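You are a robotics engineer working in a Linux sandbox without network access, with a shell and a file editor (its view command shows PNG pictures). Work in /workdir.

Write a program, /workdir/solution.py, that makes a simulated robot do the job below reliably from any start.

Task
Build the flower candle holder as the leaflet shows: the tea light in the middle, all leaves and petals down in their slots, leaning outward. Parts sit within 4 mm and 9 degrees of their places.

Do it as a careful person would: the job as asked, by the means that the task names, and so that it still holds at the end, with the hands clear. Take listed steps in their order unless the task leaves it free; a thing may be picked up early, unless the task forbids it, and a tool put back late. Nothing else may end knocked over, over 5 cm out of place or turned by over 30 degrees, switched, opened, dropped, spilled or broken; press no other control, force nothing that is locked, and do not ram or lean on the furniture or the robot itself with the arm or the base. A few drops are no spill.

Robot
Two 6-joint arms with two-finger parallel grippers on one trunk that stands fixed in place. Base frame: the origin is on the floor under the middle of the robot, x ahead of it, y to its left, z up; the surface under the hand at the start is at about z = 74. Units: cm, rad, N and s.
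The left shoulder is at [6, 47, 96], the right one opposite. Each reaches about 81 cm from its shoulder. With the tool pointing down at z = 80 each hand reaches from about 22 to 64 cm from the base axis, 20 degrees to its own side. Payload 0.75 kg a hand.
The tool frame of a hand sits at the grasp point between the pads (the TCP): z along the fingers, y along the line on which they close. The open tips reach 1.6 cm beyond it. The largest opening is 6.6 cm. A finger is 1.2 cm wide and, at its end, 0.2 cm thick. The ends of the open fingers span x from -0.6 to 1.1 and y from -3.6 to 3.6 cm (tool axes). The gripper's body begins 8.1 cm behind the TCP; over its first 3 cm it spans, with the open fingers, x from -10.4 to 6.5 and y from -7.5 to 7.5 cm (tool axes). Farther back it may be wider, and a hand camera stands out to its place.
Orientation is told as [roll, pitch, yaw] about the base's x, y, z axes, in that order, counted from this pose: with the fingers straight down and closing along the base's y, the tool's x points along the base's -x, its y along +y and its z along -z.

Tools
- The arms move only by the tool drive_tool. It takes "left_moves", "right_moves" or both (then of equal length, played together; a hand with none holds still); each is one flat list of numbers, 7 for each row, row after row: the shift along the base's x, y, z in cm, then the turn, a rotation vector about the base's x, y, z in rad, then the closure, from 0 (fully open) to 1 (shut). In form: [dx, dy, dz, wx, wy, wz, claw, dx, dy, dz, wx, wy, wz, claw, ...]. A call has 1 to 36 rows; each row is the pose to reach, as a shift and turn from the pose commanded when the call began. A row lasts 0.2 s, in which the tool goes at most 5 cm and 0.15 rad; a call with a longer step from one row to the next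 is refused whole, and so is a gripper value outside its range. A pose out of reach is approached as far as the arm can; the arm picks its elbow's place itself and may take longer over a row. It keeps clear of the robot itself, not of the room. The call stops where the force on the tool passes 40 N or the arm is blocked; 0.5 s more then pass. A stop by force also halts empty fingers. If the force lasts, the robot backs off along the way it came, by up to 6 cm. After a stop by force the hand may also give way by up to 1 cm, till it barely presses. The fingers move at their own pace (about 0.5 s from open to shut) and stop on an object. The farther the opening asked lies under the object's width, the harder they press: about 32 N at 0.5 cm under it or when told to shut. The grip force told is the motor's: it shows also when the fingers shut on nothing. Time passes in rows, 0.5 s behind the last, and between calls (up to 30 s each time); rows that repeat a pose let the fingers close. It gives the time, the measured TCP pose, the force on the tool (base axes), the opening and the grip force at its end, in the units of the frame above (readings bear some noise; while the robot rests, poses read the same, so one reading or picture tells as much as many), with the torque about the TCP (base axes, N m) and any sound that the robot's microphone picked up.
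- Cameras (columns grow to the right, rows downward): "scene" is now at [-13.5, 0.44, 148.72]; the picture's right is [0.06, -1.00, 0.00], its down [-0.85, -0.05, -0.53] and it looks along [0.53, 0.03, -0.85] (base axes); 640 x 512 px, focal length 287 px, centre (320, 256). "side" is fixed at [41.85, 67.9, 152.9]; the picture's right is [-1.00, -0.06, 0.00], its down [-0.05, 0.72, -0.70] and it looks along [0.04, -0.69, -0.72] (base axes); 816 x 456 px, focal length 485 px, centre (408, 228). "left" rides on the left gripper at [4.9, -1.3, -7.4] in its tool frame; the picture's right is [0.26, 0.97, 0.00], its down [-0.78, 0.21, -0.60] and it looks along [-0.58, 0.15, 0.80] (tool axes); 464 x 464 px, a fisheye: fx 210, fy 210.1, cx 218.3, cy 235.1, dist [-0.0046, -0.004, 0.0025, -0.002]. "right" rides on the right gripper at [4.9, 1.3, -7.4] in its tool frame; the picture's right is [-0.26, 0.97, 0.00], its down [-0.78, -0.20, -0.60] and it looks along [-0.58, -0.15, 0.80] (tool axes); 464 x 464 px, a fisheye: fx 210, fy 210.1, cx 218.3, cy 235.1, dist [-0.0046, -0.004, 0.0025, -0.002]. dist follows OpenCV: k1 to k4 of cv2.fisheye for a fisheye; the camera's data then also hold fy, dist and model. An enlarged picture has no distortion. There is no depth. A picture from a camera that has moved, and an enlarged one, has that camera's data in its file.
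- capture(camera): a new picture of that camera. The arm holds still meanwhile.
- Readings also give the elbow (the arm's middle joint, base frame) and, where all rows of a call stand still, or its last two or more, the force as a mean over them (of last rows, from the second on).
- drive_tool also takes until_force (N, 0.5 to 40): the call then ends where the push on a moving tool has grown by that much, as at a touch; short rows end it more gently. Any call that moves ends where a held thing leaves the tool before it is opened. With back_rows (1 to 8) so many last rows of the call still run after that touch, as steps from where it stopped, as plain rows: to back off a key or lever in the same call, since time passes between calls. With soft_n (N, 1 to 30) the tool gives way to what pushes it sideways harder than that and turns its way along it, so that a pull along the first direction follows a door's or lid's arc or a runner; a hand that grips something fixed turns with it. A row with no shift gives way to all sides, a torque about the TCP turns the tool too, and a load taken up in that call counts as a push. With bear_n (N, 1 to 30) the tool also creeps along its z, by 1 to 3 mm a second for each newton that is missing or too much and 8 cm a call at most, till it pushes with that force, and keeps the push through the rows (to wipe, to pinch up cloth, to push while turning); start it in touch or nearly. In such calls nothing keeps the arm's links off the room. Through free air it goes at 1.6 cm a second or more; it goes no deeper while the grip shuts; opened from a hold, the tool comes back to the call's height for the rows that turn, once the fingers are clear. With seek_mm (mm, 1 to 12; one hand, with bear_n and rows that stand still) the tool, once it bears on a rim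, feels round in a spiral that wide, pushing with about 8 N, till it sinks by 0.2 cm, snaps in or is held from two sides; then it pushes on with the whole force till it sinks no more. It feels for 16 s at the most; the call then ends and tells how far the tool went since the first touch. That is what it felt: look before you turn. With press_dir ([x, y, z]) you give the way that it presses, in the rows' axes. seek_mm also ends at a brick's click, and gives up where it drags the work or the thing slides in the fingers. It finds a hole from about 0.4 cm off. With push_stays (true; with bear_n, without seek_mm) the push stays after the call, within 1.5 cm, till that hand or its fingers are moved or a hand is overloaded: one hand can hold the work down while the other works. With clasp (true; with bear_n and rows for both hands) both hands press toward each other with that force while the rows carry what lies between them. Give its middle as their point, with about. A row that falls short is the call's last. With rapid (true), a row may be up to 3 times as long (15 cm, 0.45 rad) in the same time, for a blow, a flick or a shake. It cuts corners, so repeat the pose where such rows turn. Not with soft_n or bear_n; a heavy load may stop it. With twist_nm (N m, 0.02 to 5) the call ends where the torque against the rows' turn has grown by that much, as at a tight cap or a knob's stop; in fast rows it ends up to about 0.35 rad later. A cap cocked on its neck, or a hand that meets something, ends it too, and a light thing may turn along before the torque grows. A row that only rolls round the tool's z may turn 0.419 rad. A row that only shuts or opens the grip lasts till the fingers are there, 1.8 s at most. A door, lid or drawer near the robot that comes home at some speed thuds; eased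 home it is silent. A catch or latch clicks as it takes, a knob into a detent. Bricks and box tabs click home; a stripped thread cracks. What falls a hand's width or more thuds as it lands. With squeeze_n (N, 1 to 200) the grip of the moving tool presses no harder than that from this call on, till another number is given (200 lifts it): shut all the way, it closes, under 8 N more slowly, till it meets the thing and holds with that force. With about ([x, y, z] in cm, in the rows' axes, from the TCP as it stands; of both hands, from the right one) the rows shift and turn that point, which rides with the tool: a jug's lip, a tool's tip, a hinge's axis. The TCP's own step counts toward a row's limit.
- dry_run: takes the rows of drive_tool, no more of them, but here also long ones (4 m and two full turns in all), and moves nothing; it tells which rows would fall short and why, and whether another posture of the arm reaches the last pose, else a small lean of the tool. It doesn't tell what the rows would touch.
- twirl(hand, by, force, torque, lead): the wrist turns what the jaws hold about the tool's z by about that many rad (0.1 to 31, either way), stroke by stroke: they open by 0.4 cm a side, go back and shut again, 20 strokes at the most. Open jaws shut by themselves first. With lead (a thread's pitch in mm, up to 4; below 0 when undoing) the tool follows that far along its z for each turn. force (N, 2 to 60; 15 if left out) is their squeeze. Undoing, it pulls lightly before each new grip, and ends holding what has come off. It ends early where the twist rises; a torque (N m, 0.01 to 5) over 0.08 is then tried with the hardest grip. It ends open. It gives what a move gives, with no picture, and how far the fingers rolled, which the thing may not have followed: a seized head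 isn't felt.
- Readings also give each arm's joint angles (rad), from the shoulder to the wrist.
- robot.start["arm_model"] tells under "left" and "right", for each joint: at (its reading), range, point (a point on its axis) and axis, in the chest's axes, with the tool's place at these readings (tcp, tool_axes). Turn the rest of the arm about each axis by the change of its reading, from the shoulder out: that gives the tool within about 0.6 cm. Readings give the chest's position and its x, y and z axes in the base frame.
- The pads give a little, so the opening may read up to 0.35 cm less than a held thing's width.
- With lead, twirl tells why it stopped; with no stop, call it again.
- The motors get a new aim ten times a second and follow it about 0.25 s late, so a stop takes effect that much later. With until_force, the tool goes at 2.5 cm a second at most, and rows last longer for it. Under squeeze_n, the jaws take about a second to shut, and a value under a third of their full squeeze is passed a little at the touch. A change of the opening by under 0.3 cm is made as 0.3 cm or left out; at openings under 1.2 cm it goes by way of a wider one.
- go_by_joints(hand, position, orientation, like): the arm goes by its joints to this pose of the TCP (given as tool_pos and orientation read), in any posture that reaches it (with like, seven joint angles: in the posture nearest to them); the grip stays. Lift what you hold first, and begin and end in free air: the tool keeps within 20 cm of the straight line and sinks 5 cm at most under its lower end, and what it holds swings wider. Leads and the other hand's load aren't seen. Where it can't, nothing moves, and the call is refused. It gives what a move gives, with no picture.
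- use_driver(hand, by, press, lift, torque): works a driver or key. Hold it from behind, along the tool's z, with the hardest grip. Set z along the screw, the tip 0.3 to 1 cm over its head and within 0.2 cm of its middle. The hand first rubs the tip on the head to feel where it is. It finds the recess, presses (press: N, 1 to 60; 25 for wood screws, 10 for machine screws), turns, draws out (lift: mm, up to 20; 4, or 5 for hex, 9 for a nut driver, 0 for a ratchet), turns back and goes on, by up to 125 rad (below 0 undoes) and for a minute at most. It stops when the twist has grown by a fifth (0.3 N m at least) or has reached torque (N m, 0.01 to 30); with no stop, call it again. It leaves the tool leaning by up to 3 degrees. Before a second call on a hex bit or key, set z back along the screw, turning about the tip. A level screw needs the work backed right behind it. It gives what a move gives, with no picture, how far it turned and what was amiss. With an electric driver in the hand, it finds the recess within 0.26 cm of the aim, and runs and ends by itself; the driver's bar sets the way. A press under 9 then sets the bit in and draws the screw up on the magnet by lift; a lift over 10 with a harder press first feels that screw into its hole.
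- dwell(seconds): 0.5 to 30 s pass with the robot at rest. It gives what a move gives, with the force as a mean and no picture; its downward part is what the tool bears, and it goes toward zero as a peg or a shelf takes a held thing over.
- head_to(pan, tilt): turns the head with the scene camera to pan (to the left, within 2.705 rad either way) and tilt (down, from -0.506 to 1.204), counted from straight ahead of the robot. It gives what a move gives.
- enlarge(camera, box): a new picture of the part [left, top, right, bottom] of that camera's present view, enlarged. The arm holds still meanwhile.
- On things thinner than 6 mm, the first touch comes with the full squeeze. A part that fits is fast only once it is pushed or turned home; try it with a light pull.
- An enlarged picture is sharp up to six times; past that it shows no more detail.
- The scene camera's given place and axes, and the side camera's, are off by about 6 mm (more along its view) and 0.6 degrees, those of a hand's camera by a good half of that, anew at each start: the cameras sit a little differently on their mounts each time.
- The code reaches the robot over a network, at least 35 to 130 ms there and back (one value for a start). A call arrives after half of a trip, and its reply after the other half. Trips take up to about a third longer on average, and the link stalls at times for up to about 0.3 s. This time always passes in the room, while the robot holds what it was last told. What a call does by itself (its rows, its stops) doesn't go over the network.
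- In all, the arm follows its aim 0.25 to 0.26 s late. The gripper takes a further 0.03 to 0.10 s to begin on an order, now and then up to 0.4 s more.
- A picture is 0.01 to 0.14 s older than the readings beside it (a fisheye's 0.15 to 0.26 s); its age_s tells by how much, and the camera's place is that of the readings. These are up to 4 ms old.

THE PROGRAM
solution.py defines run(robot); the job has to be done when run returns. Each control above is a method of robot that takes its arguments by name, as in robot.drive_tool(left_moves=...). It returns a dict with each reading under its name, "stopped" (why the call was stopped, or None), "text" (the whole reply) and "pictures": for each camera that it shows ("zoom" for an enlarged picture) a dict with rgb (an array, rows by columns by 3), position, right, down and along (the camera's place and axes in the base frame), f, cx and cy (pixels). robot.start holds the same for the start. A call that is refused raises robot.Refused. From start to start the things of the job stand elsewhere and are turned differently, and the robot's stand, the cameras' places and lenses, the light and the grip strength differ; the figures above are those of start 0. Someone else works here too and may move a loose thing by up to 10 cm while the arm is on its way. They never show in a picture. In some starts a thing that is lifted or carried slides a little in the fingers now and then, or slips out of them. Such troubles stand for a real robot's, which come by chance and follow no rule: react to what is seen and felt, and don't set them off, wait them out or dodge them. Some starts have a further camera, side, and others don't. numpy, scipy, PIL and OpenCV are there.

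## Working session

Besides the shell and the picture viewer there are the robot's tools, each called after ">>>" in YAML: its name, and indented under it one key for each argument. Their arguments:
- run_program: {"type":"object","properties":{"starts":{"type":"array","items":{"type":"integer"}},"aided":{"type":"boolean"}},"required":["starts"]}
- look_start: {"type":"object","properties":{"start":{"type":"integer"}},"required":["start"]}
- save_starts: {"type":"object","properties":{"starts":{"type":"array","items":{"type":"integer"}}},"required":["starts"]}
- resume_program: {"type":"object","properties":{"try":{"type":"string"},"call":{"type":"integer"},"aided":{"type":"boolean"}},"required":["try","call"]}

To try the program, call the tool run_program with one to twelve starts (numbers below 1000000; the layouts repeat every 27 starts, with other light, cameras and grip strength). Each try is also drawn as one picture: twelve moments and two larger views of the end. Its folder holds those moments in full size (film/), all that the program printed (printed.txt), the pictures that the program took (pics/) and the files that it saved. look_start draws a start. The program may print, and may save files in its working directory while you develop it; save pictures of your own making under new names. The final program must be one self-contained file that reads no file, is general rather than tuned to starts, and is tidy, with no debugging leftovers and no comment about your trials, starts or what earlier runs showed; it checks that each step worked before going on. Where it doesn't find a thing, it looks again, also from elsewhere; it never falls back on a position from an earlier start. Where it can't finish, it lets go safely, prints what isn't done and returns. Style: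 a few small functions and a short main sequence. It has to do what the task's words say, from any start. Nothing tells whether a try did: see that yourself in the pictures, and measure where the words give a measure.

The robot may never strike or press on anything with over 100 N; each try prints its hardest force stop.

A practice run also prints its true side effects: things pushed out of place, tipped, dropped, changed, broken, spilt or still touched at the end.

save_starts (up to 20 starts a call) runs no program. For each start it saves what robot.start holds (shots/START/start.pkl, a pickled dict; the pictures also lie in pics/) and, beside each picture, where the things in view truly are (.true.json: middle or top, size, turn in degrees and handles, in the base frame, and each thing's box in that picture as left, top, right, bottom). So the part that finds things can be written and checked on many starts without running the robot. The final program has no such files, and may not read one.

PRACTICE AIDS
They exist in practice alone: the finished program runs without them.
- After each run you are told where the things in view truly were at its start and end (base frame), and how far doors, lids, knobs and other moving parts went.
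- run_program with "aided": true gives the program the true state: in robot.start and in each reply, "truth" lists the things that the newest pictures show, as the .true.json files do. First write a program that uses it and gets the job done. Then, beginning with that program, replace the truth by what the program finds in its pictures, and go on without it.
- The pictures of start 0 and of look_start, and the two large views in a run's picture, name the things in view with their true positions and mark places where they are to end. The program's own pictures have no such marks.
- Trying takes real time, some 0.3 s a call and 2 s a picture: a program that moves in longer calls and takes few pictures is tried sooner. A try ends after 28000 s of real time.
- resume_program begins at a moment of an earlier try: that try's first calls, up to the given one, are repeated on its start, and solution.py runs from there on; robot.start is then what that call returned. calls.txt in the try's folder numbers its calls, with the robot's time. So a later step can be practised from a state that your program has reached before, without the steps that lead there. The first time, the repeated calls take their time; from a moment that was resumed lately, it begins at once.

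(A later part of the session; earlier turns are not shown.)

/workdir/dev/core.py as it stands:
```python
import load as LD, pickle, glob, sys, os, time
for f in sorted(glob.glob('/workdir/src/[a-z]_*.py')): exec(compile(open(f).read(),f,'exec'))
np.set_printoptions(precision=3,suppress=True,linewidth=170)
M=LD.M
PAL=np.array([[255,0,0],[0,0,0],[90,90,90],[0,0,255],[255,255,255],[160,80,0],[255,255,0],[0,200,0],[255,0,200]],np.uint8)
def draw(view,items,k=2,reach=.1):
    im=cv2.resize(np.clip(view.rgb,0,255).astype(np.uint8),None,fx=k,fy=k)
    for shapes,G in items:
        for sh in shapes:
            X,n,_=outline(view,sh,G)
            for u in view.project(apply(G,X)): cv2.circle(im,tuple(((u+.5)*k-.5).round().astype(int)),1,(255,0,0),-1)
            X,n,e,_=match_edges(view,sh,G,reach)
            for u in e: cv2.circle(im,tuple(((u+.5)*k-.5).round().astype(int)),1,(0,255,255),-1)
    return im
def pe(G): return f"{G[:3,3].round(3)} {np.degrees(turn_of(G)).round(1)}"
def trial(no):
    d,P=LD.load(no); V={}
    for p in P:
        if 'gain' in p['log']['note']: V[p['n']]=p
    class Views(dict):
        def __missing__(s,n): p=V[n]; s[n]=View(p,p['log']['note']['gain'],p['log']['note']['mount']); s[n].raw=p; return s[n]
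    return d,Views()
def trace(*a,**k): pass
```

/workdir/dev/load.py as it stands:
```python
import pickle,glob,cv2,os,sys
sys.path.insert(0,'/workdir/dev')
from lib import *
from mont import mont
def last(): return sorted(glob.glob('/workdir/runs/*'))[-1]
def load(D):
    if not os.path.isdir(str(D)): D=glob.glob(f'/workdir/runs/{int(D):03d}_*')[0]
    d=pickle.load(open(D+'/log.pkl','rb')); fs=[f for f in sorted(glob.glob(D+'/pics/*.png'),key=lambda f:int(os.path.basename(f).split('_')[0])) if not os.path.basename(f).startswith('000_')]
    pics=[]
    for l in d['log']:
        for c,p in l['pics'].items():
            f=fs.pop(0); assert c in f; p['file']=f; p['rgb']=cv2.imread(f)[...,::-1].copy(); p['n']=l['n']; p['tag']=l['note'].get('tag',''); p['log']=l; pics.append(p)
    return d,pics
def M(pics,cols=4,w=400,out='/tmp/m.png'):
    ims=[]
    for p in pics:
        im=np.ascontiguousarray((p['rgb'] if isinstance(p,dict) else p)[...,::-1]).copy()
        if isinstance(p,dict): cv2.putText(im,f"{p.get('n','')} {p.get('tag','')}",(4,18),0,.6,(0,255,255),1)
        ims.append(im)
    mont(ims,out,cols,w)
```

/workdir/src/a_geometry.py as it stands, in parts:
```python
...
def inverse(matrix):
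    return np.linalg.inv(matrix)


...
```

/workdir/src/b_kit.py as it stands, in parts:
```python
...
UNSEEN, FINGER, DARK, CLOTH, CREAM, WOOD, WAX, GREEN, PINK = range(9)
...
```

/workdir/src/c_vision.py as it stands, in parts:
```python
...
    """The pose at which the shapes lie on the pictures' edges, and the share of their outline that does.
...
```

View /tmp/m.png

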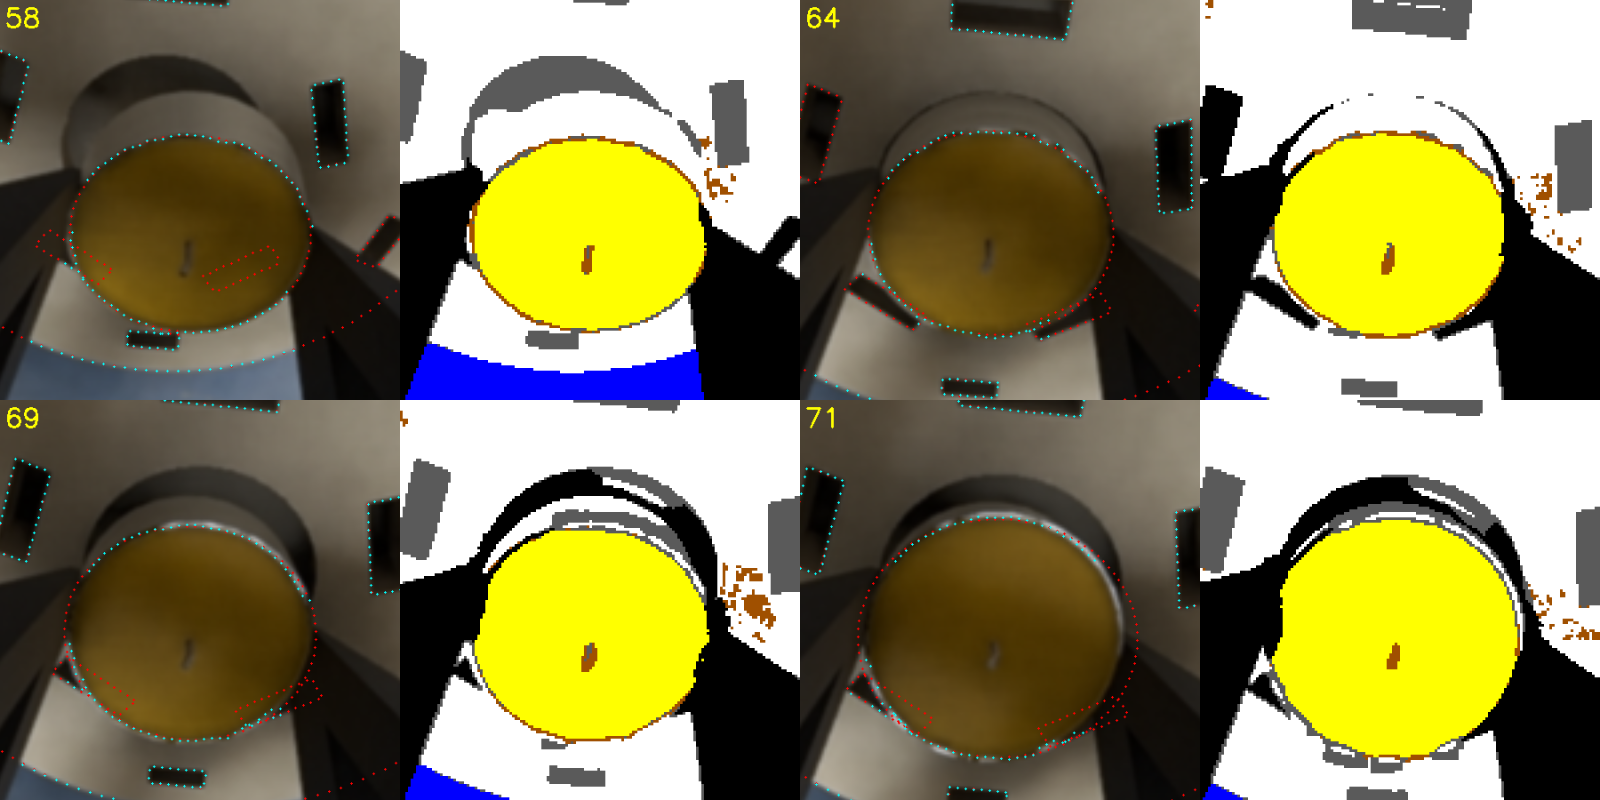

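```bash
cd /workdir/dev; cat > moves.py <<'EOF'
from core import *
d,V=trial(sys.argv[1] if not sys.argv[1].isdigit() else int(sys.argv[1])); a,b=map(int,sys.argv[2:4]); prev={}
for l in d['log']:
    n=l['note']
    if 'cmd' not in n: continue
    h=n['hand']
    if a<=l['n']<=b and h in prev:
        f=lambda x:' '.join(f'{v*1e3:6.1f}' for v in x)
        print(l['n'],'dc',f(n['cmd']-prev[h]),'|dq',f(n['q']-n['q0']),'|lag',f(n['cmd']-n['q']),n['tool'][:3,3].round(2),l['reply'][h+'_force'])
    prev[h]=n['cmd']
EOF
python moves.py 14 53 71; cat > twax.py <<'EOF'
from core import *
d,V=trial(14)
for t in d['notes']:
    if t['tag']=='light':
        v=V[t['view']]; r,g,b=v.rgb.transpose(2,0,1); w=(r-b)/(v.rgb.max(2)+15); v.rgb=np.dstack([w*200]*3).astype(np.float32)
        G,s=fit([v],[WAX_TOP._replace(outside=WAX_TOP.outside+[FINGER])],t['G'],(10,10,.1,3,3,3),(.2,.1,.05,.05)); tool=[l['note']['tool'] for l in d['log'] if l['n']<t['n'] and l['note'].get('hand')=='left'][-1]
        print(t['n'],pe(t['G']),'|',pe(G),round(s,2),(inverse(tool)@G)[:3,3])
EOF
python twax.py
```

```text
54 dc  -12.8  105.4  -29.0   64.7  -30.5   53.2 |dq  -13.7  107.0  -15.0   64.2  -37.1   56.0 |lag   -1.6   -8.3  -10.8    2.1   -1.1   -2.0 [33.78  0.86 79.77] [-3.2, 4.8, 1.3]
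55 dc    4.9  -29.7   -4.0    4.3   13.5  -10.8 |dq   -0.1   -0.7   -2.5    7.3    7.0  -14.1 |lag    3.5  -37.3  -12.3   -0.9    5.4    1.3 [33.87  0.96 79.88] [0.5, -0.6, -1.6]
56 dc    1.0   -1.0   -1.5   -7.0    0.0   11.3 |dq    2.4    1.3   -4.0   -9.4    4.3    9.2 |lag    2.1  -39.5   -9.8    1.6    1.1    3.5 [33.85  0.93 79.91] [-1.8, 2.3, -2.3]
57 dc   -5.4   -2.2   12.5   10.5   -7.5   -5.8 |dq   -3.6   -1.8    1.7   12.2   -4.1   -0.6 |lag    0.2  -39.9    1.1   -0.2   -2.3   -1.8 [33.9   0.88 79.98] [2.1, -3.3, -1.1]
59 dc    5.4   56.2  -24.8  -26.0  -12.1   10.1 |dq    2.6   25.8  -15.9  -24.5  -11.9    8.6 |lag    3.0   -9.5   -7.9   -1.7   -2.6   -0.3 [33.8   0.46 79.02] [-5.1, 7.0, 1.2]
60 dc   -5.3    2.5   11.1    6.5    0.0   -6.5 |dq    0.5   -1.0    9.1    2.6   -7.0   -3.1 |lag   -2.9   -6.0   -5.9    2.1    4.4   -3.7 [33.79  0.62 78.83] [0.9, -2.1, 1.6]
61 dc   -1.8    3.5  -18.1    0.0    6.7    4.6 |dq   -1.7    8.0  -16.3   -0.3   11.2    1.1 |lag   -3.0  -10.5   -7.7    2.4   -0.1   -0.1 [33.8   0.42 78.84] [-3.9, 8.1, 1.4]
62 dc    0.0  -32.5   18.2    0.0  -11.5    0.0 |dq   -0.7    1.2   -2.0    2.2    2.8   -0.6 |lag   -2.3  -44.3   12.6    0.2  -14.4    0.5 [33.8   0.43 78.83] [2.2, -5.1, -0.7]
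63 dc    0.0   -5.7   10.2   -4.2   -7.3    0.0 |dq   -0.2   -2.2   17.1   -5.2  -14.8    0.5 |lag   -2.1  -47.8    5.7    1.2   -6.9   -0.1 [33.59  0.58 78.48] [4.5, -7.4, -1.8]
65 dc    9.8   47.0  -52.7  -18.8   44.3   17.2 |dq    6.3    7.9  -37.3  -15.8   39.2   15.4 |lag    1.3   -8.7   -9.7   -1.9   -1.8    1.7 [33.81  0.36 79.05] [-3.8, 6.5, 1.0]
66 dc    0.0   11.2   -5.4   -3.1   -8.9    1.8 |dq   -0.1    7.6   -3.5   -1.0   -4.0    0.2 |lag    1.4   -5.1  -11.6   -3.9   -6.6    3.2 [33.82  0.29 78.74] [-2.6, 4.6, 3.9]
67 dc    0.0    3.6   -1.9   -2.0    9.2    1.6 |dq    0.7    3.1   -6.3   -2.3    4.1    1.9 |lag    0.8   -4.7   -7.3   -3.6   -1.6    2.9 [33.85  0.23 78.74] [-1.9, 6.0, 1.9]
68 dc    0.0   -0.0   14.4    0.0   -9.0    0.0 |dq   -0.6   -0.6    6.7    0.1   -6.1   -0.8 |lag    1.4   -4.1    0.4   -3.7   -4.5    3.7 [33.78  0.29 78.59] [1.2, -1.5, 8.7]
70 dc    6.5   45.2  -58.0   -9.5   43.2    8.0 |dq    4.4   29.5  -39.6  -13.3   32.1   12.2 |lag    3.4   11.7  -18.0    0.1    6.5   -0.4 [33.85  0.19 78.06] [-7.4, 10.1, 8.9]
14 [37.352  1.121 75.914] [0.7 0.1 0. ] | [37.464  1.019 75.482] [ 4.4 -2.9 -0. ] 1.0 [1.661 0.815 9.181]
16 [37.064  0.797 75.613] [ 2.4 -0.6 -0. ] | [37.093  0.72  75.481] [ 5.3 -2.3 -0. ] 0.96 [ 0.367 -0.375  4.381]
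19 [37.077  0.274 75.425] [ 3.6 -1.6 -0. ] | [37.031  0.322 75.482] [ 3.6 -2.  -0. ] 1.0 [-0.246 -0.282  0.958]
58 [33.808  1.184 79.195] [ 4.9 -2.6 -5.4] | [33.875  1.119 79.055] [ 4.4 -2.5 -5.4] 0.98 [0.27  0.022 0.916]
64 [33.392  0.981 77.85 ] [ 4.1 -2.6 -5.3] | [33.505  0.854 77.548] [ 0.1 -4.4 -5.4] 0.84 [0.325 0.008 0.919]
69 [33.463  0.759 78.162] [ 2.9 -2.9 -5.4] | [33.655  0.573 77.69 ] [-3.1 -5.9 -5.6] 0.88 [ 0.341 -0.007  0.889]
71 [33.356  0.994 78.429] [ 2.4 -2.5 -5.6] | [33.571  0.724 77.735] [ -4.8 -12.8  -5.9] 0.88 [0.607 0.    0.317]
```

```bash
cd /workdir && ls -la . src dev && cat dev/mk.sh
```

```text
.:
total 84
drwxr-xr-x  9 agent agent  4096 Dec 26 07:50 .
drwxr-xr-x 22 root  root   4096 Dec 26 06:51 ..
drwxr-xr-x  2 agent agent  4096 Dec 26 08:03 __pycache__
drwxr-xr-x  2 agent agent  4096 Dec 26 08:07 dev
drwxr-xr-x  2 agent agent  4096 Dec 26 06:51 pics
drwxr-xr-x 22 agent agent  4096 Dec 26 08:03 runs
drwxr-xr-x 29 agent agent  4096 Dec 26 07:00 shots
-rw-r--r--  1 agent agent 41065 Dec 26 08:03 solution.py
drwxr-xr-x  2 agent agent  4096 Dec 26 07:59 src
drwxr-xr-x  3 agent agent  4096 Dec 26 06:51 start0

dev:
total 160
drwxr-xr-x 2 agent agent 4096 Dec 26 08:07 .
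drwxr-xr-x 9 agent agent 4096 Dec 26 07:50 ..
-rw-r--r-- 1 agent agent 1891 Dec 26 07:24 basefine.py
-rw-r--r-- 1 agent agent 1187 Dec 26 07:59 core.py
-rw-r--r-- 1 agent agent  651 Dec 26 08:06 crop.py
-rw-r--r-- 1 agent agent 2021 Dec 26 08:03 dbg.py
-rw-r--r-- 1 agent agent  507 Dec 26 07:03 e1.py
-rw-r--r-- 1 agent agent 2044 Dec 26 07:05 e2.py
-rw-r--r-- 1 agent agent 1736 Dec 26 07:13 e3.py
-rw-r--r-- 1 agent agent 1817 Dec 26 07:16 e4.py
-rw-r--r-- 1 agent agent 1766 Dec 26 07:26 e5.py
-rw-r--r-- 1 agent agent  612 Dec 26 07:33 e6.py
-rw-r--r-- 1 agent agent 1557 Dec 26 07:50 e7.py
-rw-r--r-- 1 agent agent 3792 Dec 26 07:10 fitbase.py
-rw-r--r-- 1 agent agent 2471 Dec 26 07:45 fitfinger.py
-rw-r--r-- 1 agent agent 4607 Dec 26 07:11 fitshape.py
-rw-r--r-- 1 agent agent 3297 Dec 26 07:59 fitshape2.py
-rw-r--r-- 1 agent agent 1602 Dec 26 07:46 fittab.py
-rw-r--r-- 1 agent agent  797 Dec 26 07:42 lab.py
-rw-r--r-- 1 agent agent  662 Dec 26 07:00 layouts.py
-rw-r--r-- 1 agent agent  312 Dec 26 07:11 leaf_g.npy
-rw-r--r-- 1 agent agent 5251 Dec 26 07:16 lib.py
-rw-r--r-- 1 agent agent 1034 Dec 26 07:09 load.py
-rwxr-xr-x 1 agent agent  187 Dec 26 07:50 mk.sh
-rw-r--r-- 1 agent agent  592 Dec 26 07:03 mont.py
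-rw-r--r-- 1 agent agent  470 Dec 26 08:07 moves.py
-rw-r--r-- 1 agent agent  312 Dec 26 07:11 petal_g.npy
-rw-r--r-- 1 agent agent  905 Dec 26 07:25 plot.py
-rw-r--r-- 1 agent agent 3406 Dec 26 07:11 shape.py
-rw-r--r-- 1 agent agent  660 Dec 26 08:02 show.py
-rw-r--r-- 1 agent agent  771 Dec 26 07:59 tbase.py
-rw-r--r-- 1 agent agent 1332 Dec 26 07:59 tsurvey.py
-rw-r--r-- 1 agent agent  887 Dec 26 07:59 ttea.py
-rw-r--r-- 1 agent agent  498 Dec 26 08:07 twax.py
-rw-r--r-- 1 agent agent 6422 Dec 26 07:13 vis0.py
-rw-r--r-- 1 agent agent 1199 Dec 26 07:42 wb.py
-rw-r--r-- 1 agent agent 1127 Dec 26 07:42 wb2.py

src:
total 60
drwxr-xr-x 2 agent agent 4096 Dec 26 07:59 .
drwxr-xr-x 9 agent agent 4096 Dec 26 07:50 ..
-rw-r--r-- 1 agent agent 1891 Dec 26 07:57 a_geometry.py
-rw-r--r-- 1 agent agent 3518 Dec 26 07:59 b_kit.py
-rw-r--r-- 1 agent agent 7977 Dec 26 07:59 c_vision.py
-rw-r--r-- 1 agent agent 8102 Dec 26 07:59 d_arm.py
-rw-r--r-- 1 agent agent 4792 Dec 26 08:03 e_find.py
-rw-r--r-- 1 agent agent 3048 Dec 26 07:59 f_pick.py
-rw-r--r-- 1 agent agent 4601 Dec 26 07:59 g_base.py
-rw-r--r-- 1 agent agent 5115 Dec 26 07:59 h_place.py
#!/bin/sh
# usage: mk.sh [experiment.py]  -> debug build
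cd /workdir; cat src/[a-z]_*.py $(for f in "$@"; do echo dev/$f; done) dev/dbg.py > solution.py; python -m py_compile solution.py
```

```bash
cd /workdir && cat src/a_geometry.py src/b_kit.py src/c_vision.py
```

```text
"""Builds the flower candle holder: tea light, five leaves, five petals.

Poses are 4x4 matrices in the robot's base frame; lengths are in cm.
"""
import itertools
from collections import namedtuple

import cv2
import numpy as np
from scipy.interpolate import CubicSpline
from scipy.optimize import linear_sum_assignment
from scipy.spatial.transform import Rotation

# ---------------------------------------------------------------- geometry

DOWN = np.diag([-1.0, 1.0, -1.0])


def pose(place=(0, 0, 0), turn=(0, 0, 0)):
    matrix = np.eye(4)
    matrix[:3, :3] = cv2.Rodrigues(np.array(turn, float))[0]
    matrix[:3, 3] = place
    return matrix


def frame(axes, place):
    return pose(place, Rotation.from_matrix(axes).as_rotvec())


def inverse(matrix):
    return np.linalg.inv(matrix)


def apply(matrix, points):
    return np.asarray(points, float) @ matrix[:3, :3].T + matrix[:3, 3]


def turn_of(matrix):
    return Rotation.from_matrix(matrix[:3, :3]).as_rotvec()


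def heading(matrix):
    return np.arctan2(matrix[1, 0], matrix[0, 0])


def upright(place, yaw=0.0):
    return pose(place, (0, 0, yaw))


def raised(matrix, height):
    return pose((0, 0, height)) @ matrix


def aim(place, azimuth=0.0, pitch=0.0, roll=0.0, twist=0.0):
    """Tool at a place, fingers leaning from straight down toward an azimuth (degrees)."""
    turn = Rotation.from_euler('ZXY', [azimuth, roll, -pitch], degrees=True).as_matrix()
    return frame(turn @ DOWN, place) @ upright((0, 0, 0), np.radians(twist))


def circle(radius, z, count=60):
    angle = np.linspace(0, 2 * np.pi, count, endpoint=False)
    return np.c_[radius * np.cos(angle), radius * np.sin(angle), np.full(count, z)]


def box(xs, ys, zs):
    return np.array(list(itertools.product(xs, ys, zs)), float)


def slab(length, width, heights):
    return box((-length / 2, length / 2), (-width / 2, width / 2), heights)


# ---------------------------------------------------------------- the kit

UNSEEN, FINGER, DARK, CLOTH, CREAM, WOOD, WAX, GREEN, PINK = range(9)

# The outline of a union of convex pieces, with the colours expected on its two sides.
Shape = namedtuple('Shape', 'pieces inside outside')
Part = namedtuple('Part', 'name hand colour shape blade waist width tab slots')

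TABLE_TOP, STAND_TOP, BASE_TOP = 74.0, 75.8, 76.4
STAND_SLOTS = [(-4.5, -8), (-4.5, 0), (-4.5, 8), (4.5, -4), (4.5, 4)]
BASE_RADIUS, HOLE_DEPTH = 6.3, 0.7
LIGHT_RADIUS, LIGHT_HEIGHT = 1.9, 1.5
TAB_LENGTH, TAB_THICKNESS, SLOT_PLAY = 1.3, 0.5, 0.04


def blade_surface(length, widths, leans, thickness, cupping, squareness):
    """Rings of points along a blade that rises from the origin and leans toward x."""
    def along(values, where):
        return CubicSpline(np.linspace(0, 1, len(values)), values)(where)

    station = np.linspace(0, 0.99, 30)[:, None]
    share, fine = np.sin(station * np.pi / 2), np.linspace(0.0025, 0.9975, 200)
    spine = np.r_[0, np.cumsum(np.exp(1j * along(leans, fine)))] * length / len(fine)
    spine = np.interp(share, np.linspace(0, 1, len(spine)), spine)
    width, depth = along([*widths, 0], station), along(thickness, share) / 2
    ring = circle(1, 0, 24)[:, :2].T
    across, through = np.sign(ring) * np.abs(ring) ** squareness
    y = width * across
    off = depth * width / np.hypot(width, depth / 2) * through - along(cupping, share) * y ** 2
    point = spine + 1j * off * np.exp(1j * along(leans, share))
    return np.stack([point.imag, y, point.real], -1)


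def make_part(name, hand, colour, tab_width, slot_radius, first_slot, *blade):
    rings = blade_surface(*blade)
    tab = np.vstack([slab(TAB_THICKNESS, tab_width, (0, 0.2 - TAB_LENGTH)),
                     slab(TAB_THICKNESS - 0.24, tab_width - 0.24, (-TAB_LENGTH,))])
    pieces = [tab] + [np.vstack(pair) for pair in zip(rings, rings[1:])]
    widest = rings[rings[:, 0, 1].argmax(), 0]
    slots = [upright((0, 0, 0), np.radians(first_slot + 72 * k)) @ pose((slot_radius, 0, 0)) for k in range(5)]
    others = [c for c in (DARK, CLOTH, CREAM, WOOD, WAX, GREEN, PINK) if c != colour]
    return Part(name, hand, colour, Shape(pieces, [colour], others), rings[3:22:2, 4:9:2].reshape(-1, 3),
                widest * (1, 0, 1), 2 * widest[1], tab_width, slots)


LEAF = make_part('leaf', 'left', GREEN, 1.2, 4.9, 36, 6.5,
                 (.621, .743, 1.166, 1.484, 1.433, 1.21, .871, .522, .237, .106),
                 (-.106, .502, 1.107, 1.248, 1.324), (.511, .432, .386), (-.006, -.004, -.146), 0.59)
PETAL = make_part('petal', 'right', PINK, 1.6, 3.1, 0, 7.307,
                  (.819, .997, 1.582, 2.203, 2.489, 2.448, 2.236, 1.819, 1.282, .562),
                  (.003, .356, .826, .948, .953), (.504, .645, .52), (.057, .032, .076), 0.86)

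RIM = Shape([np.vstack([circle(6.0, 0), circle(BASE_RADIUS, -0.3)])], [CREAM, WOOD], [DARK, CLOTH])
WAX_TOP = Shape([circle(1.82, 0)], [WAX], [DARK, CLOTH, CREAM, WOOD])


def slot_shape(part, numbers):
    mouth = slab(TAB_THICKNESS + SLOT_PLAY, part.tab + SLOT_PLAY, (0,))
    return Shape([apply(part.slots[k], mouth) for k in numbers], [DARK], [CREAM, WOOD])


def fingertips(opening):
    tip = np.array([(-.2, 0, 1.58), (.8, 0, 1.58), (-.2, .16, 1.58), (.8, .16, 1.58),
                    (-.75, .15, 0), (.95, .15, 0), (-.4, .95, 0), (1.12, .87, 0)]) + (0, opening / 2, 0)
    return Shape([tip, tip * (1, -1, 1)], [FINGER, DARK], [CLOTH, CREAM, WOOD, WAX, GREEN, PINK])


# ---------------------------------------------------------------- pictures

class View:
    """An enlarged picture with its camera and a colour class for every pixel."""

    def __init__(self, picture, gain=1.0, mount=(0, 0, 0)):
        axes = np.array([picture['right'], picture['down'], picture['along']]).T
        self.camera = frame(axes, picture['position']) @ pose(mount)
        self.focal, self.centre = picture['f'], np.array([picture['cx'], picture['cy']])
        self.rgb = cv2.GaussianBlur((picture['rgb'] * gain).astype(np.float32), (0, 0), 0.7)
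        self.classes = classify(self.rgb)

    def depth(self, points):
        return np.maximum(apply(inverse(self.camera), points)[..., 2], 0.5)

    def project(self, points):
        local = apply(inverse(self.camera), points)
        return self.centre + self.focal * local[..., :2] / np.maximum(local[..., 2:], 0.5)

    def on_plane(self, pixel, height):
        ray = self.camera[:3, :3] @ np.r_[(pixel - self.centre) / self.focal, 1]
        return self.camera[:3, 3] + ray * (height - self.camera[2, 3]) / ray[2]

    def classes_at(self, points):
        return sample(self.classes, self.project(points), cv2.INTER_NEAREST)


def sample(image, pixels, how=cv2.INTER_LINEAR):
    found = cv2.remap(image, np.atleast_2d(pixels[..., 0]).astype(np.float32),
                      np.atleast_2d(pixels[..., 1]).astype(np.float32), how)
    return found.reshape(pixels.shape[:-1] + image.shape[2:])


def classify(rgb):
    red, green, blue = rgb.transpose(2, 0, 1)
    top = rgb.max(2)
    scale = top + 15
    warmth = (red - blue) / scale
    rules = [(GREEN, (green - np.maximum(red, blue) > 0.1 * scale) & (top > 30)),
             (PINK, (red - green > 0.13 * scale) & (blue - green > -0.04 * scale) & (top > 50)),
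             (DARK, top < 52),
             (WAX, warmth > 0.58),
             (CLOTH, warmth < -0.04),
             (DARK, top < 0.68 * cv2.dilate(top, np.ones((9, 9), np.uint8))),
             (WOOD, warmth > 0.28)]
    classes = np.select([test for _, test in rules], [name for name, _ in rules], CREAM).astype(np.uint8)
    blobs = cv2.connectedComponents(((top < 52) & (classes == DARK)).astype(np.uint8))[1]
    from_border = np.setdiff1d(np.r_[blobs[-1], blobs[:, 0], blobs[:, -1]], 0)
    classes[np.isin(blobs, from_border)] = FINGER
    return classes


def white_balance(view):
    """Channel gains that give the table cloth its usual blue."""
    grid = box(np.arange(28, 62, 0.5), np.arange(-45, 45, 0.5), (TABLE_TOP,))
    colours = sample(view.rgb, view.project(grid))
    colours = colours[colours.max(1) > 55]
    warmth = (colours[:, 0] - colours[:, 2]) / colours.max(1)
    cloth = np.median(colours[warmth < np.percentile(warmth, 70)], axis=0)
    return np.array([0.85, 1.0, 1.17]) * cloth[1] / cloth


def outline(view, shape, where):
    """Points of a shape that lie on its outline in a picture, their outward normals there, and its mask."""
    mask = np.zeros(view.classes.shape, np.uint8)
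    points, normals = [np.zeros((0, 3))], [np.zeros((0, 2))]
    for piece in shape.pieces:
        pixels = view.project(apply(where, piece)).astype(np.float32)
        first = cv2.convexHull(pixels, returnPoints=False).ravel()
        second = np.roll(first, -1)
        cv2.fillConvexPoly(mask, (pixels[first] * 16).astype(np.int32), 1, shift=4)
        sides = pixels[second] - pixels[first]
        lengths = np.linalg.norm(sides, axis=1) + 1e-6
        marks = np.arange(1.5, lengths.sum(), max(3, lengths.sum() / 200))
        side = np.searchsorted(np.cumsum(lengths), marks).clip(0, len(sides) - 1)
        left = ((np.cumsum(lengths)[side] - marks) / lengths[side])[:, None]
        points.append(piece[first[side]] * left + piece[second[side]] * (1 - left))
        normals.append(sides[side, ::-1] * (1, -1) / lengths[side, None])
    points, normals = np.vstack(points), np.vstack(normals)
    beyond = view.project(apply(where, points)) + 1.8 * normals
    free = (beyond > 4).all(1) & (beyond < np.array(mask.shape[::-1]) - 5).all(1)
    free[free] = mask[tuple(beyond[free].round().astype(int).T[::-1])] == 0
    return points[free], normals[free], mask


def match_edges(view, shape, where, reach, lowest=-np.inf):
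    """Outline points that have a fitting edge within reach (cm): points, normals, edge pixels, number sought."""
    points, normals, _ = outline(view, shape, where)
    points, normals = points[points[:, 2] > lowest], normals[points[:, 2] > lowest]
    if not len(points):
        return points, normals, normals, 0
    pixels = view.project(apply(where, points))
    span = int(max(2, reach * view.focal / view.depth(apply(where, points)).mean())) + 3
    steps = np.arange(-span, span + 0.1, 0.5)
    lines = pixels[:, None] + steps[:, None] * normals[:, None]
    classes, colours = sample(view.classes, lines, cv2.INTER_NEAREST), sample(view.rgb, lines)
    fitting = np.isin(classes[:, :-10], shape.inside) & np.isin(classes[:, 10:], shape.outside)
    slope = np.linalg.norm(np.gradient(colours, axis=1), axis=2)
    strength = slope[:, 5:-5] * fitting * (1 - 0.6 * np.abs(steps[5:-5]) / span)
    near = strength.argmax(1)[:, None] + np.arange(2, 9)
    weights = np.take_along_axis(slope, near, 1) ** 3 + 1e-9
    edges = pixels + normals * ((steps[near] * weights).sum(1) / weights.sum(1))[:, None]
    good = strength.max(1) > 3
    return points[good], normals[good], edges[good], len(points)


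def fit(views, shapes, start, slack, reaches, pivot=(0, 0, 0), prior=None, lowest=-np.inf):
    """The pose at which the shapes lie on the pictures' edges, and the share of their outline that does.

    slack tells how far it may be from the prior: degrees about and cm along its own axes, at the pivot.
    """
    where, about = start, pose(pivot)
    prior = start if prior is None else prior
    stiffness = 1 / np.r_[np.radians(slack[:3]), slack[3:]]
    for reach in reaches:
        matches = [(view, *match_edges(view, shape, where, reach, lowest)) for view in views for shape in shapes]
        for _ in range(4):
            off = inverse(prior @ about) @ where @ about
            rows, gaps, hits = [np.diag(stiffness)], [-stiffness * np.r_[turn_of(off), off[:3, 3]]], 0
            for view, points, normals, edges, _ in matches:
                pixels = view.project(apply(where, points))
                gap = ((edges - pixels) * normals).sum(1)
                pull = np.stack([((view.project(apply(where, points + step)) - pixels) * normals).sum(1)
                                 for step in 0.01 * np.eye(3)], 1) / 0.01
                tolerance = np.maximum(0.6, reach / 3 * np.linalg.norm(pull, axis=1))
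                weight = 0.7 / np.hypot(tolerance, gap)
                rows.append(np.c_[np.cross(points - pivot, pull), pull] * weight[:, None])
                gaps.append(gap * weight)
                hits += (np.abs(gap) < 1.5 * tolerance).sum()
            step = np.linalg.lstsq(np.vstack(rows), np.concatenate(gaps), rcond=None)[0]
            where = where @ about @ pose(step[3:], step[:3]) @ inverse(about)
    return where, hits / max(1, sum(match[-1] for match in matches))


def slide_onto(view, shape, where, radius):
    """Shifts a pose across the line of sight, by up to radius (cm), to where the picture shows the shape."""
    mask = outline(view, shape, where)[2]
    if not mask.any():
        return where
    depth = view.depth(where[:3, 3])
    reach = int(radius * view.focal / depth)
    template = 1.7 * mask - 0.7 * cv2.dilate(mask, np.ones((11, 11), np.uint8))
    seen = np.pad(np.isin(view.classes, shape.inside), reach).astype(np.float32)
    scores = cv2.matchTemplate(seen, template.astype(np.float32), cv2.TM_CCORR)
    offsets = np.mgrid[-reach:reach + 1, -reach:reach + 1][::-1].reshape(2, -1).T
    best = offsets[(scores.ravel() * (1 - 0.3 * (offsets ** 2).sum(1) / reach ** 2)).argmax()]
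    return pose(view.camera[:3, :2] @ best * depth / view.focal) @ where
```

```bash
cd /workdir && cat src/d_arm.py src/e_find.py
```

```text
# ---------------------------------------------------------------- arms

UPPER_ARM, FOREARM, HAND = np.array([5.955, 0, 30.0]), 30.0, 19.98
CRANK = np.arctan2(UPPER_ARM[0], UPPER_ARM[2])
LOWEST = np.array([-3.05, -1.81, CRANK + 0.1, -3.05, 0.1, -3.05])
HIGHEST = np.array([3.05, 1.22, 3.1, 3.05, 2.19, 3.05])
FRICTION = np.array([2.0, 14.0, 5.0, 2.0, 3.5, 2.0]) / 1000
FULL_OPENING, TRAVEL_HEIGHT = 6.6, 92.0
WIDE_BOX = [100, 45, 340, 285]


class Trouble(Exception):
    """A step did not work out."""


class Arm:
    """One arm with its gripper and hand camera; makes up for the sag and friction of its soft joints."""

    def __init__(self, robot, hand):
        self.robot, self.hand, self.reading = robot, hand, robot.start
        self.side = 1 if hand == 'left' else -1
        self.shoulder = np.add(robot.start['arm_model'][hand]['point'][1], robot.start['chest position'])
        self.lens = robot.start['pictures'][hand]
        self.command, self.sag, self.claw = self.angles, np.zeros(6), 0.0
        self.gain, self.mount = 1.0, np.zeros(3)

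    @property
    def tool(self):
        turn = Rotation.from_euler('xyz', self.reading[self.hand + '_orientation']).as_matrix()
        return frame(turn @ DOWN, self.reading[self.hand + '_tool_pos'])

    @property
    def angles(self):
        return self.solve(self.tool)

    @property
    def opening(self):
        return self.reading[self.hand + '_width']

    def forward(self, q):
        return (upright(self.shoulder, q[0]) @ pose(turn=(0, q[1], 0)) @ pose(UPPER_ARM, (0, q[2], 0))
                @ upright((0, 0, FOREARM), q[3]) @ pose(turn=(0, q[4], 0)) @ upright((0, 0, HAND), q[5]))

    def solve(self, tool):
        """Joint angles for a tool pose, elbow up; the arm comes out straight if the pose is too far."""
        x, y, z = tool[:3, 3] - HAND * tool[:3, 2] - self.shoulder
        upper = np.linalg.norm(UPPER_ARM)
        bend = np.arccos(min(1, (x * x + y * y + z * z - upper ** 2 - FOREARM ** 2) / (2 * upper * FOREARM)))
        lean = np.arctan2(np.hypot(x, y), z) - np.arctan2(FOREARM * np.sin(bend), upper + FOREARM * np.cos(bend))
        waist = np.arctan2(y, x)
        wrist = (pose(turn=(0, 0, waist)) @ pose(turn=(0, lean + bend, 0))).T[:3, :3] @ tool[:3, :3]
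        return np.array([waist, lean - CRANK, bend + CRANK, np.arctan2(wrist[1, 2], wrist[0, 2]),
                         np.arccos(min(1, wrist[2, 2])), np.arctan2(wrist[2, 1], -wrist[2, 0])])

    def strain(self, tool):
        """How awkward a pose is: 0 if easy, about 1 near a limit, infinite beyond one."""
        q = self.solve(tool)
        room = np.minimum(q - LOWEST, HIGHEST - q)
        if room.min() < 0.02:
            return np.inf
        return np.sum(np.maximum(0, 1 - room / (0.1, 0.1, 0.6, 0.2, 0.4, 0.2)) ** 2) * 2

    def play(self, path, hold=1, **options):
        """Drives through a list of joint commands."""
        path = [np.clip(q, LOWEST, HIGHEST) for q in path + path[-1:] * hold]
        for first in range(0, len(path), 36):
            begin, rows = self.forward(self.command), []
            for q in path[first:first + 36]:
                tool = self.forward(q)
                rows += [*(tool - begin)[:3, 3], *turn_of(tool @ inverse(begin)), self.claw]
            self.reading = self.robot.drive_tool(**{self.hand + '_moves': [float(v) for v in rows]}, **options)
            self.command = q
            if self.reading['stopped']:
                self.command = self.angles
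                raise Trouble(f"{self.hand} arm stopped: {self.reading['stopped']}")

    def line_to(self, q, pace):
        """Joint commands from the present one to q, with the tool's height changing evenly."""
        shares = np.linspace(0, 1, 13)
        tools = [self.forward(self.command + (q - self.command) * share) for share in shares]
        longest = max(max(np.linalg.norm((b - a)[:3, 3]) / pace, np.linalg.norm(turn_of(b @ inverse(a))) / 0.12)
                      for a, b in zip(tools, tools[1:]))
        path = []
        for share in np.linspace(0, 1, int(longest * 12) + 2)[1:]:
            between = self.command + (q - self.command) * share
            sunk = np.interp(share, (0, 1), (tools[0][2, 3], tools[-1][2, 3])) - self.forward(between)[2, 3]
            between[:3] = self.solve(raised(self.forward(between), sunk))[:3]
            path.append(between)
        return path

    def move_joints(self, q, pace=3.5, free=True):
        """Brings the joints to q; those that are as good as there are left alone."""
        way = np.sign(q - self.angles) * (np.abs(q - self.angles) > 0.0006)
        command = np.where(way, q + self.sag + way * FRICTION, self.command)
        self.play(self.line_to(np.clip(command, LOWEST, HIGHEST), pace))
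        if free:
            self.sag = np.where(way, (self.command - self.angles - way * FRICTION).clip(-0.06, 0.06), self.sag)

    def nudge(self, point, shift, pace=0.3):
        """Shifts a point that rides with the tool, leaving the jerky wrist joints as they are."""
        q = self.angles
        riding = apply(inverse(self.forward(q)), point)
        slopes = [(apply(self.forward(q + step), riding) - point) / 1e-4 for step in 1e-4 * np.eye(6)[:3]]
        self.move_joints(q + np.r_[np.linalg.solve(np.transpose(slopes), shift), 0, 0, 0], pace)

    def move(self, tool, pace=3.5, within=np.inf):
        """Brings the tool to a pose, correcting until it is within so many cm."""
        if self.strain(tool) == np.inf:
            raise Trouble(f'{self.hand} arm cannot reach {tool[:3, 3].round(1)}')
        for _ in range(5):
            self.move_joints(self.solve(tool), pace)
            if np.linalg.norm((self.tool - tool)[:3, 3]) < within:
                break

    def rise(self, height=TRAVEL_HEIGHT):
        """Straight up, as far as the arm's reach allows."""
        if self.tool[2, 3] < height - 1:
            self.move_joints(self.solve(raised(self.tool, height - self.tool[2, 3])), 2.5)

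    def travel(self, tool):
        """Up, across and down to a pose."""
        self.rise()
        self.move_joints(self.solve(raised(tool, max(0, TRAVEL_HEIGHT - tool[2, 3]))))
        if tool[2, 3] < TRAVEL_HEIGHT:
            self.move(tool, 2.5)

    def park(self):
        rest = aim((30, 48 * self.side, 100), 0, 20)
        if np.linalg.norm((self.tool - rest)[:3, 3]) > 5:
            self.travel(rest)

    def open(self, opening=FULL_OPENING):
        self.claw = max(0.0, 1 - opening / FULL_OPENING)
        self.play([self.command], hold=2)

    def shut(self, force):
        self.claw = 1.0
        self.play([self.command], hold=5, squeeze_n=force)

    def look(self, window=WIDE_BOX):
        return View(self.robot.enlarge(camera=self.hand, box=window)['pictures']['zoom'], self.gain, self.mount)

    def look_closely(self, view, point, half=32):
        """A narrow picture round a point of an earlier view."""
        x, y, z = apply(inverse(view.camera), point)
        scale = self.lens['f'] * np.arctan2(np.hypot(x, y), z) / np.hypot(x, y)
        u, v = np.clip((self.lens['cx'] + scale * x, self.lens['cy'] + scale * y), 60, 400)
        return self.look([int(u - half), int(v - half), int(u + half), int(v + half)])

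    def calibrate(self):
        """Fixes the commanded pose, then finds the camera's colour cast and its place relative to the fingers."""
        spot = aim((38, 14 * self.side, 94), -30 * self.side, 15)
        self.reading = self.robot.go_by_joints(
            hand=self.hand, position=spot[:3, 3].tolist(),
            orientation=Rotation.from_matrix(spot[:3, :3] @ DOWN).as_euler('xyz').tolist())
        self.command = self.solve(spot)
        self.open()
        picture = self.robot.enlarge(camera=self.hand, box=[120, 120, 340, 340])['pictures']['zoom']
        self.gain = white_balance(View(picture))
        view = View(picture, self.gain)
        seen, _ = fit([view], [fingertips(self.opening)], self.tool, (.1, .1, .1, .5, .5, .5),
                      (1.0, .8, .6, .4, .3, .2, .1, .05))
        self.mount = view.camera[:3, :3].T @ (self.tool - seen)[:3, 3]


# ---------------------------------------------------------------- finding things

CELL = 0.25
MAP = np.stack(np.meshgrid(np.arange(24, 80, CELL), np.arange(-52, 52, CELL), indexing='ij'), -1)
Survey = namedtuple('Survey', 'base light light_placed parts clutter')


def from_above(view, height):
    """The picture's colour classes on a map of the table at a given height."""
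    return view.classes_at(np.dstack([MAP, np.full(MAP.shape[:2], height)]))


def share_in_ring(classes, colours, inner, outer):
    offsets = np.arange(-int(outer / CELL), int(outer / CELL) + 1) * CELL
    radius = np.hypot(offsets[:, None], offsets)
    ring = ((radius >= inner) & (radius <= outer)).astype(np.float32)
    return cv2.filter2D(np.isin(classes, colours).astype(np.float32), -1, ring / ring.sum())


def peak(scores, height, least):
    if scores.max() < least:
        return None
    return np.r_[MAP[np.unravel_index(scores.argmax(), scores.shape)], height]


def spot_base(view):
    top = from_above(view, BASE_TOP)
    return peak(share_in_ring(top, [CREAM], 0, BASE_RADIUS) - 2 * share_in_ring(top, [CLOTH], 0, BASE_RADIUS - 0.8)
                - 2 * share_in_ring(top, [CREAM], BASE_RADIUS + 0.7, BASE_RADIUS + 3), BASE_TOP, 0.1)


def spot_light(view):
    height = TABLE_TOP + LIGHT_HEIGHT
    top = from_above(view, height)
    return peak(share_in_ring(top, [WAX], 0, LIGHT_RADIUS) - share_in_ring(top, [CREAM, GREEN, PINK], 2.8, 4),
                height, 0.35)


def shows(view, part, where):
    return np.mean(view.classes_at(apply(where, part.blade)) == part.colour)


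def spot_stock(view, part):
    """Poses of the parts of one kind that stand in their stand."""
    top = from_above(view, STAND_TOP)
    wood = cv2.morphologyEx((top == WOOD).astype(np.uint8), cv2.MORPH_OPEN, np.ones((3, 3), np.uint8))
    count, blobs = cv2.connectedComponents(cv2.dilate(wood, np.ones((9, 9), np.uint8)) | (top == part.colour))
    best = []
    for blob in range(1, count):
        cells = MAP[(blobs == blob) & (wood == 1)]
        if len(cells) * CELL ** 2 < 60:
            continue
        middle, (length, width), angle = cv2.minAreaRect(cells.astype(np.float32))
        for turn in (0, 180):
            stand = upright((*middle, STAND_TOP), np.radians(angle + turn + 90 * (length > width)))
            places = [stand @ pose((*slot, 0), (0, np.radians(3), 0)) for slot in STAND_SLOTS]
            best = max(best, [place for place in places if shows(view, part, place) > 0.4],
                       key=lambda found: sum(shows(view, part, place) for place in found))
    return best


def survey(robot):
    """Where things lie, roughly, as the head camera shows them."""
    picture = robot.enlarge(camera='scene', box=[150, 150, 490, 400])['pictures']['zoom']
    view = View(picture, white_balance(View(picture)))
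    base = spot_base(view)
    placed = base is not None and np.mean(view.classes_at(base + circle(0.8, 0.8)) == WAX) > 0.5
    stock = {part.name: spot_stock(view, part) for part in (LEAF, PETAL)}
    wood = cv2.morphologyEx((from_above(view, STAND_TOP) == WOOD).astype(np.uint8), cv2.MORPH_OPEN, np.ones((5, 5)))
    stands = MAP[::3, ::3][wood[::3, ::3] > 0]
    clutter = [np.c_[stands, np.full(len(stands), STAND_TOP)]] + [
        apply(place, np.vstack(part.shape.pieces)[::17]) for part in (LEAF, PETAL) for place in stock[part.name]]
    return Survey(base, None if placed else spot_light(view), placed, stock, np.vstack(clutter))


def base_shapes(empty):
    return [RIM] + [slot_shape(part, empty[part.name]) for part in (LEAF, PETAL)]


def slot_signs(view, part, slot):
    """How clearly a slot shows as empty, and as filled."""
    mouth = view.classes_at(apply(slot, slab(0.15, part.tab - 0.5, (0,))))
    return np.mean(mouth == DARK), shows(view, part, slot)


def find_base(view):
    """The base's pose and the numbers of its empty slots, from a hand camera's view without prior knowledge."""
    middle = spot_base(view)
    if middle is None:
        raise Trouble('the base is not in view')
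    base = fit([view], [RIM], pose(middle), (1, 1, 0.1, 3, 3, 2), (1.5, 1.2, 0.9, 0.6, 0.4, 0.2))[0]
    base = max((base @ pose(turn=(0, 0, np.radians(yaw))) for yaw in range(-36, 36, 2)), key=lambda turned: sum(
        max(slot_signs(view, part, turned @ slot)) for part in (LEAF, PETAL) for slot in part.slots))
    empty = {part.name: [k for k, slot in enumerate(part.slots) if shows(view, part, base @ slot) < 0.4]
             for part in (LEAF, PETAL)}
    base, share = fit([view], base_shapes(empty), base, (2, 2, 4, 1, 1, 1), (0.3, 0.2, 0.1, 0.05))
    trace('base', base, share=share, empty=empty, view=view, shapes=base_shapes(empty))
    if share < 0.3:
        raise Trouble('the base is not clearly seen')
    return base, empty
```

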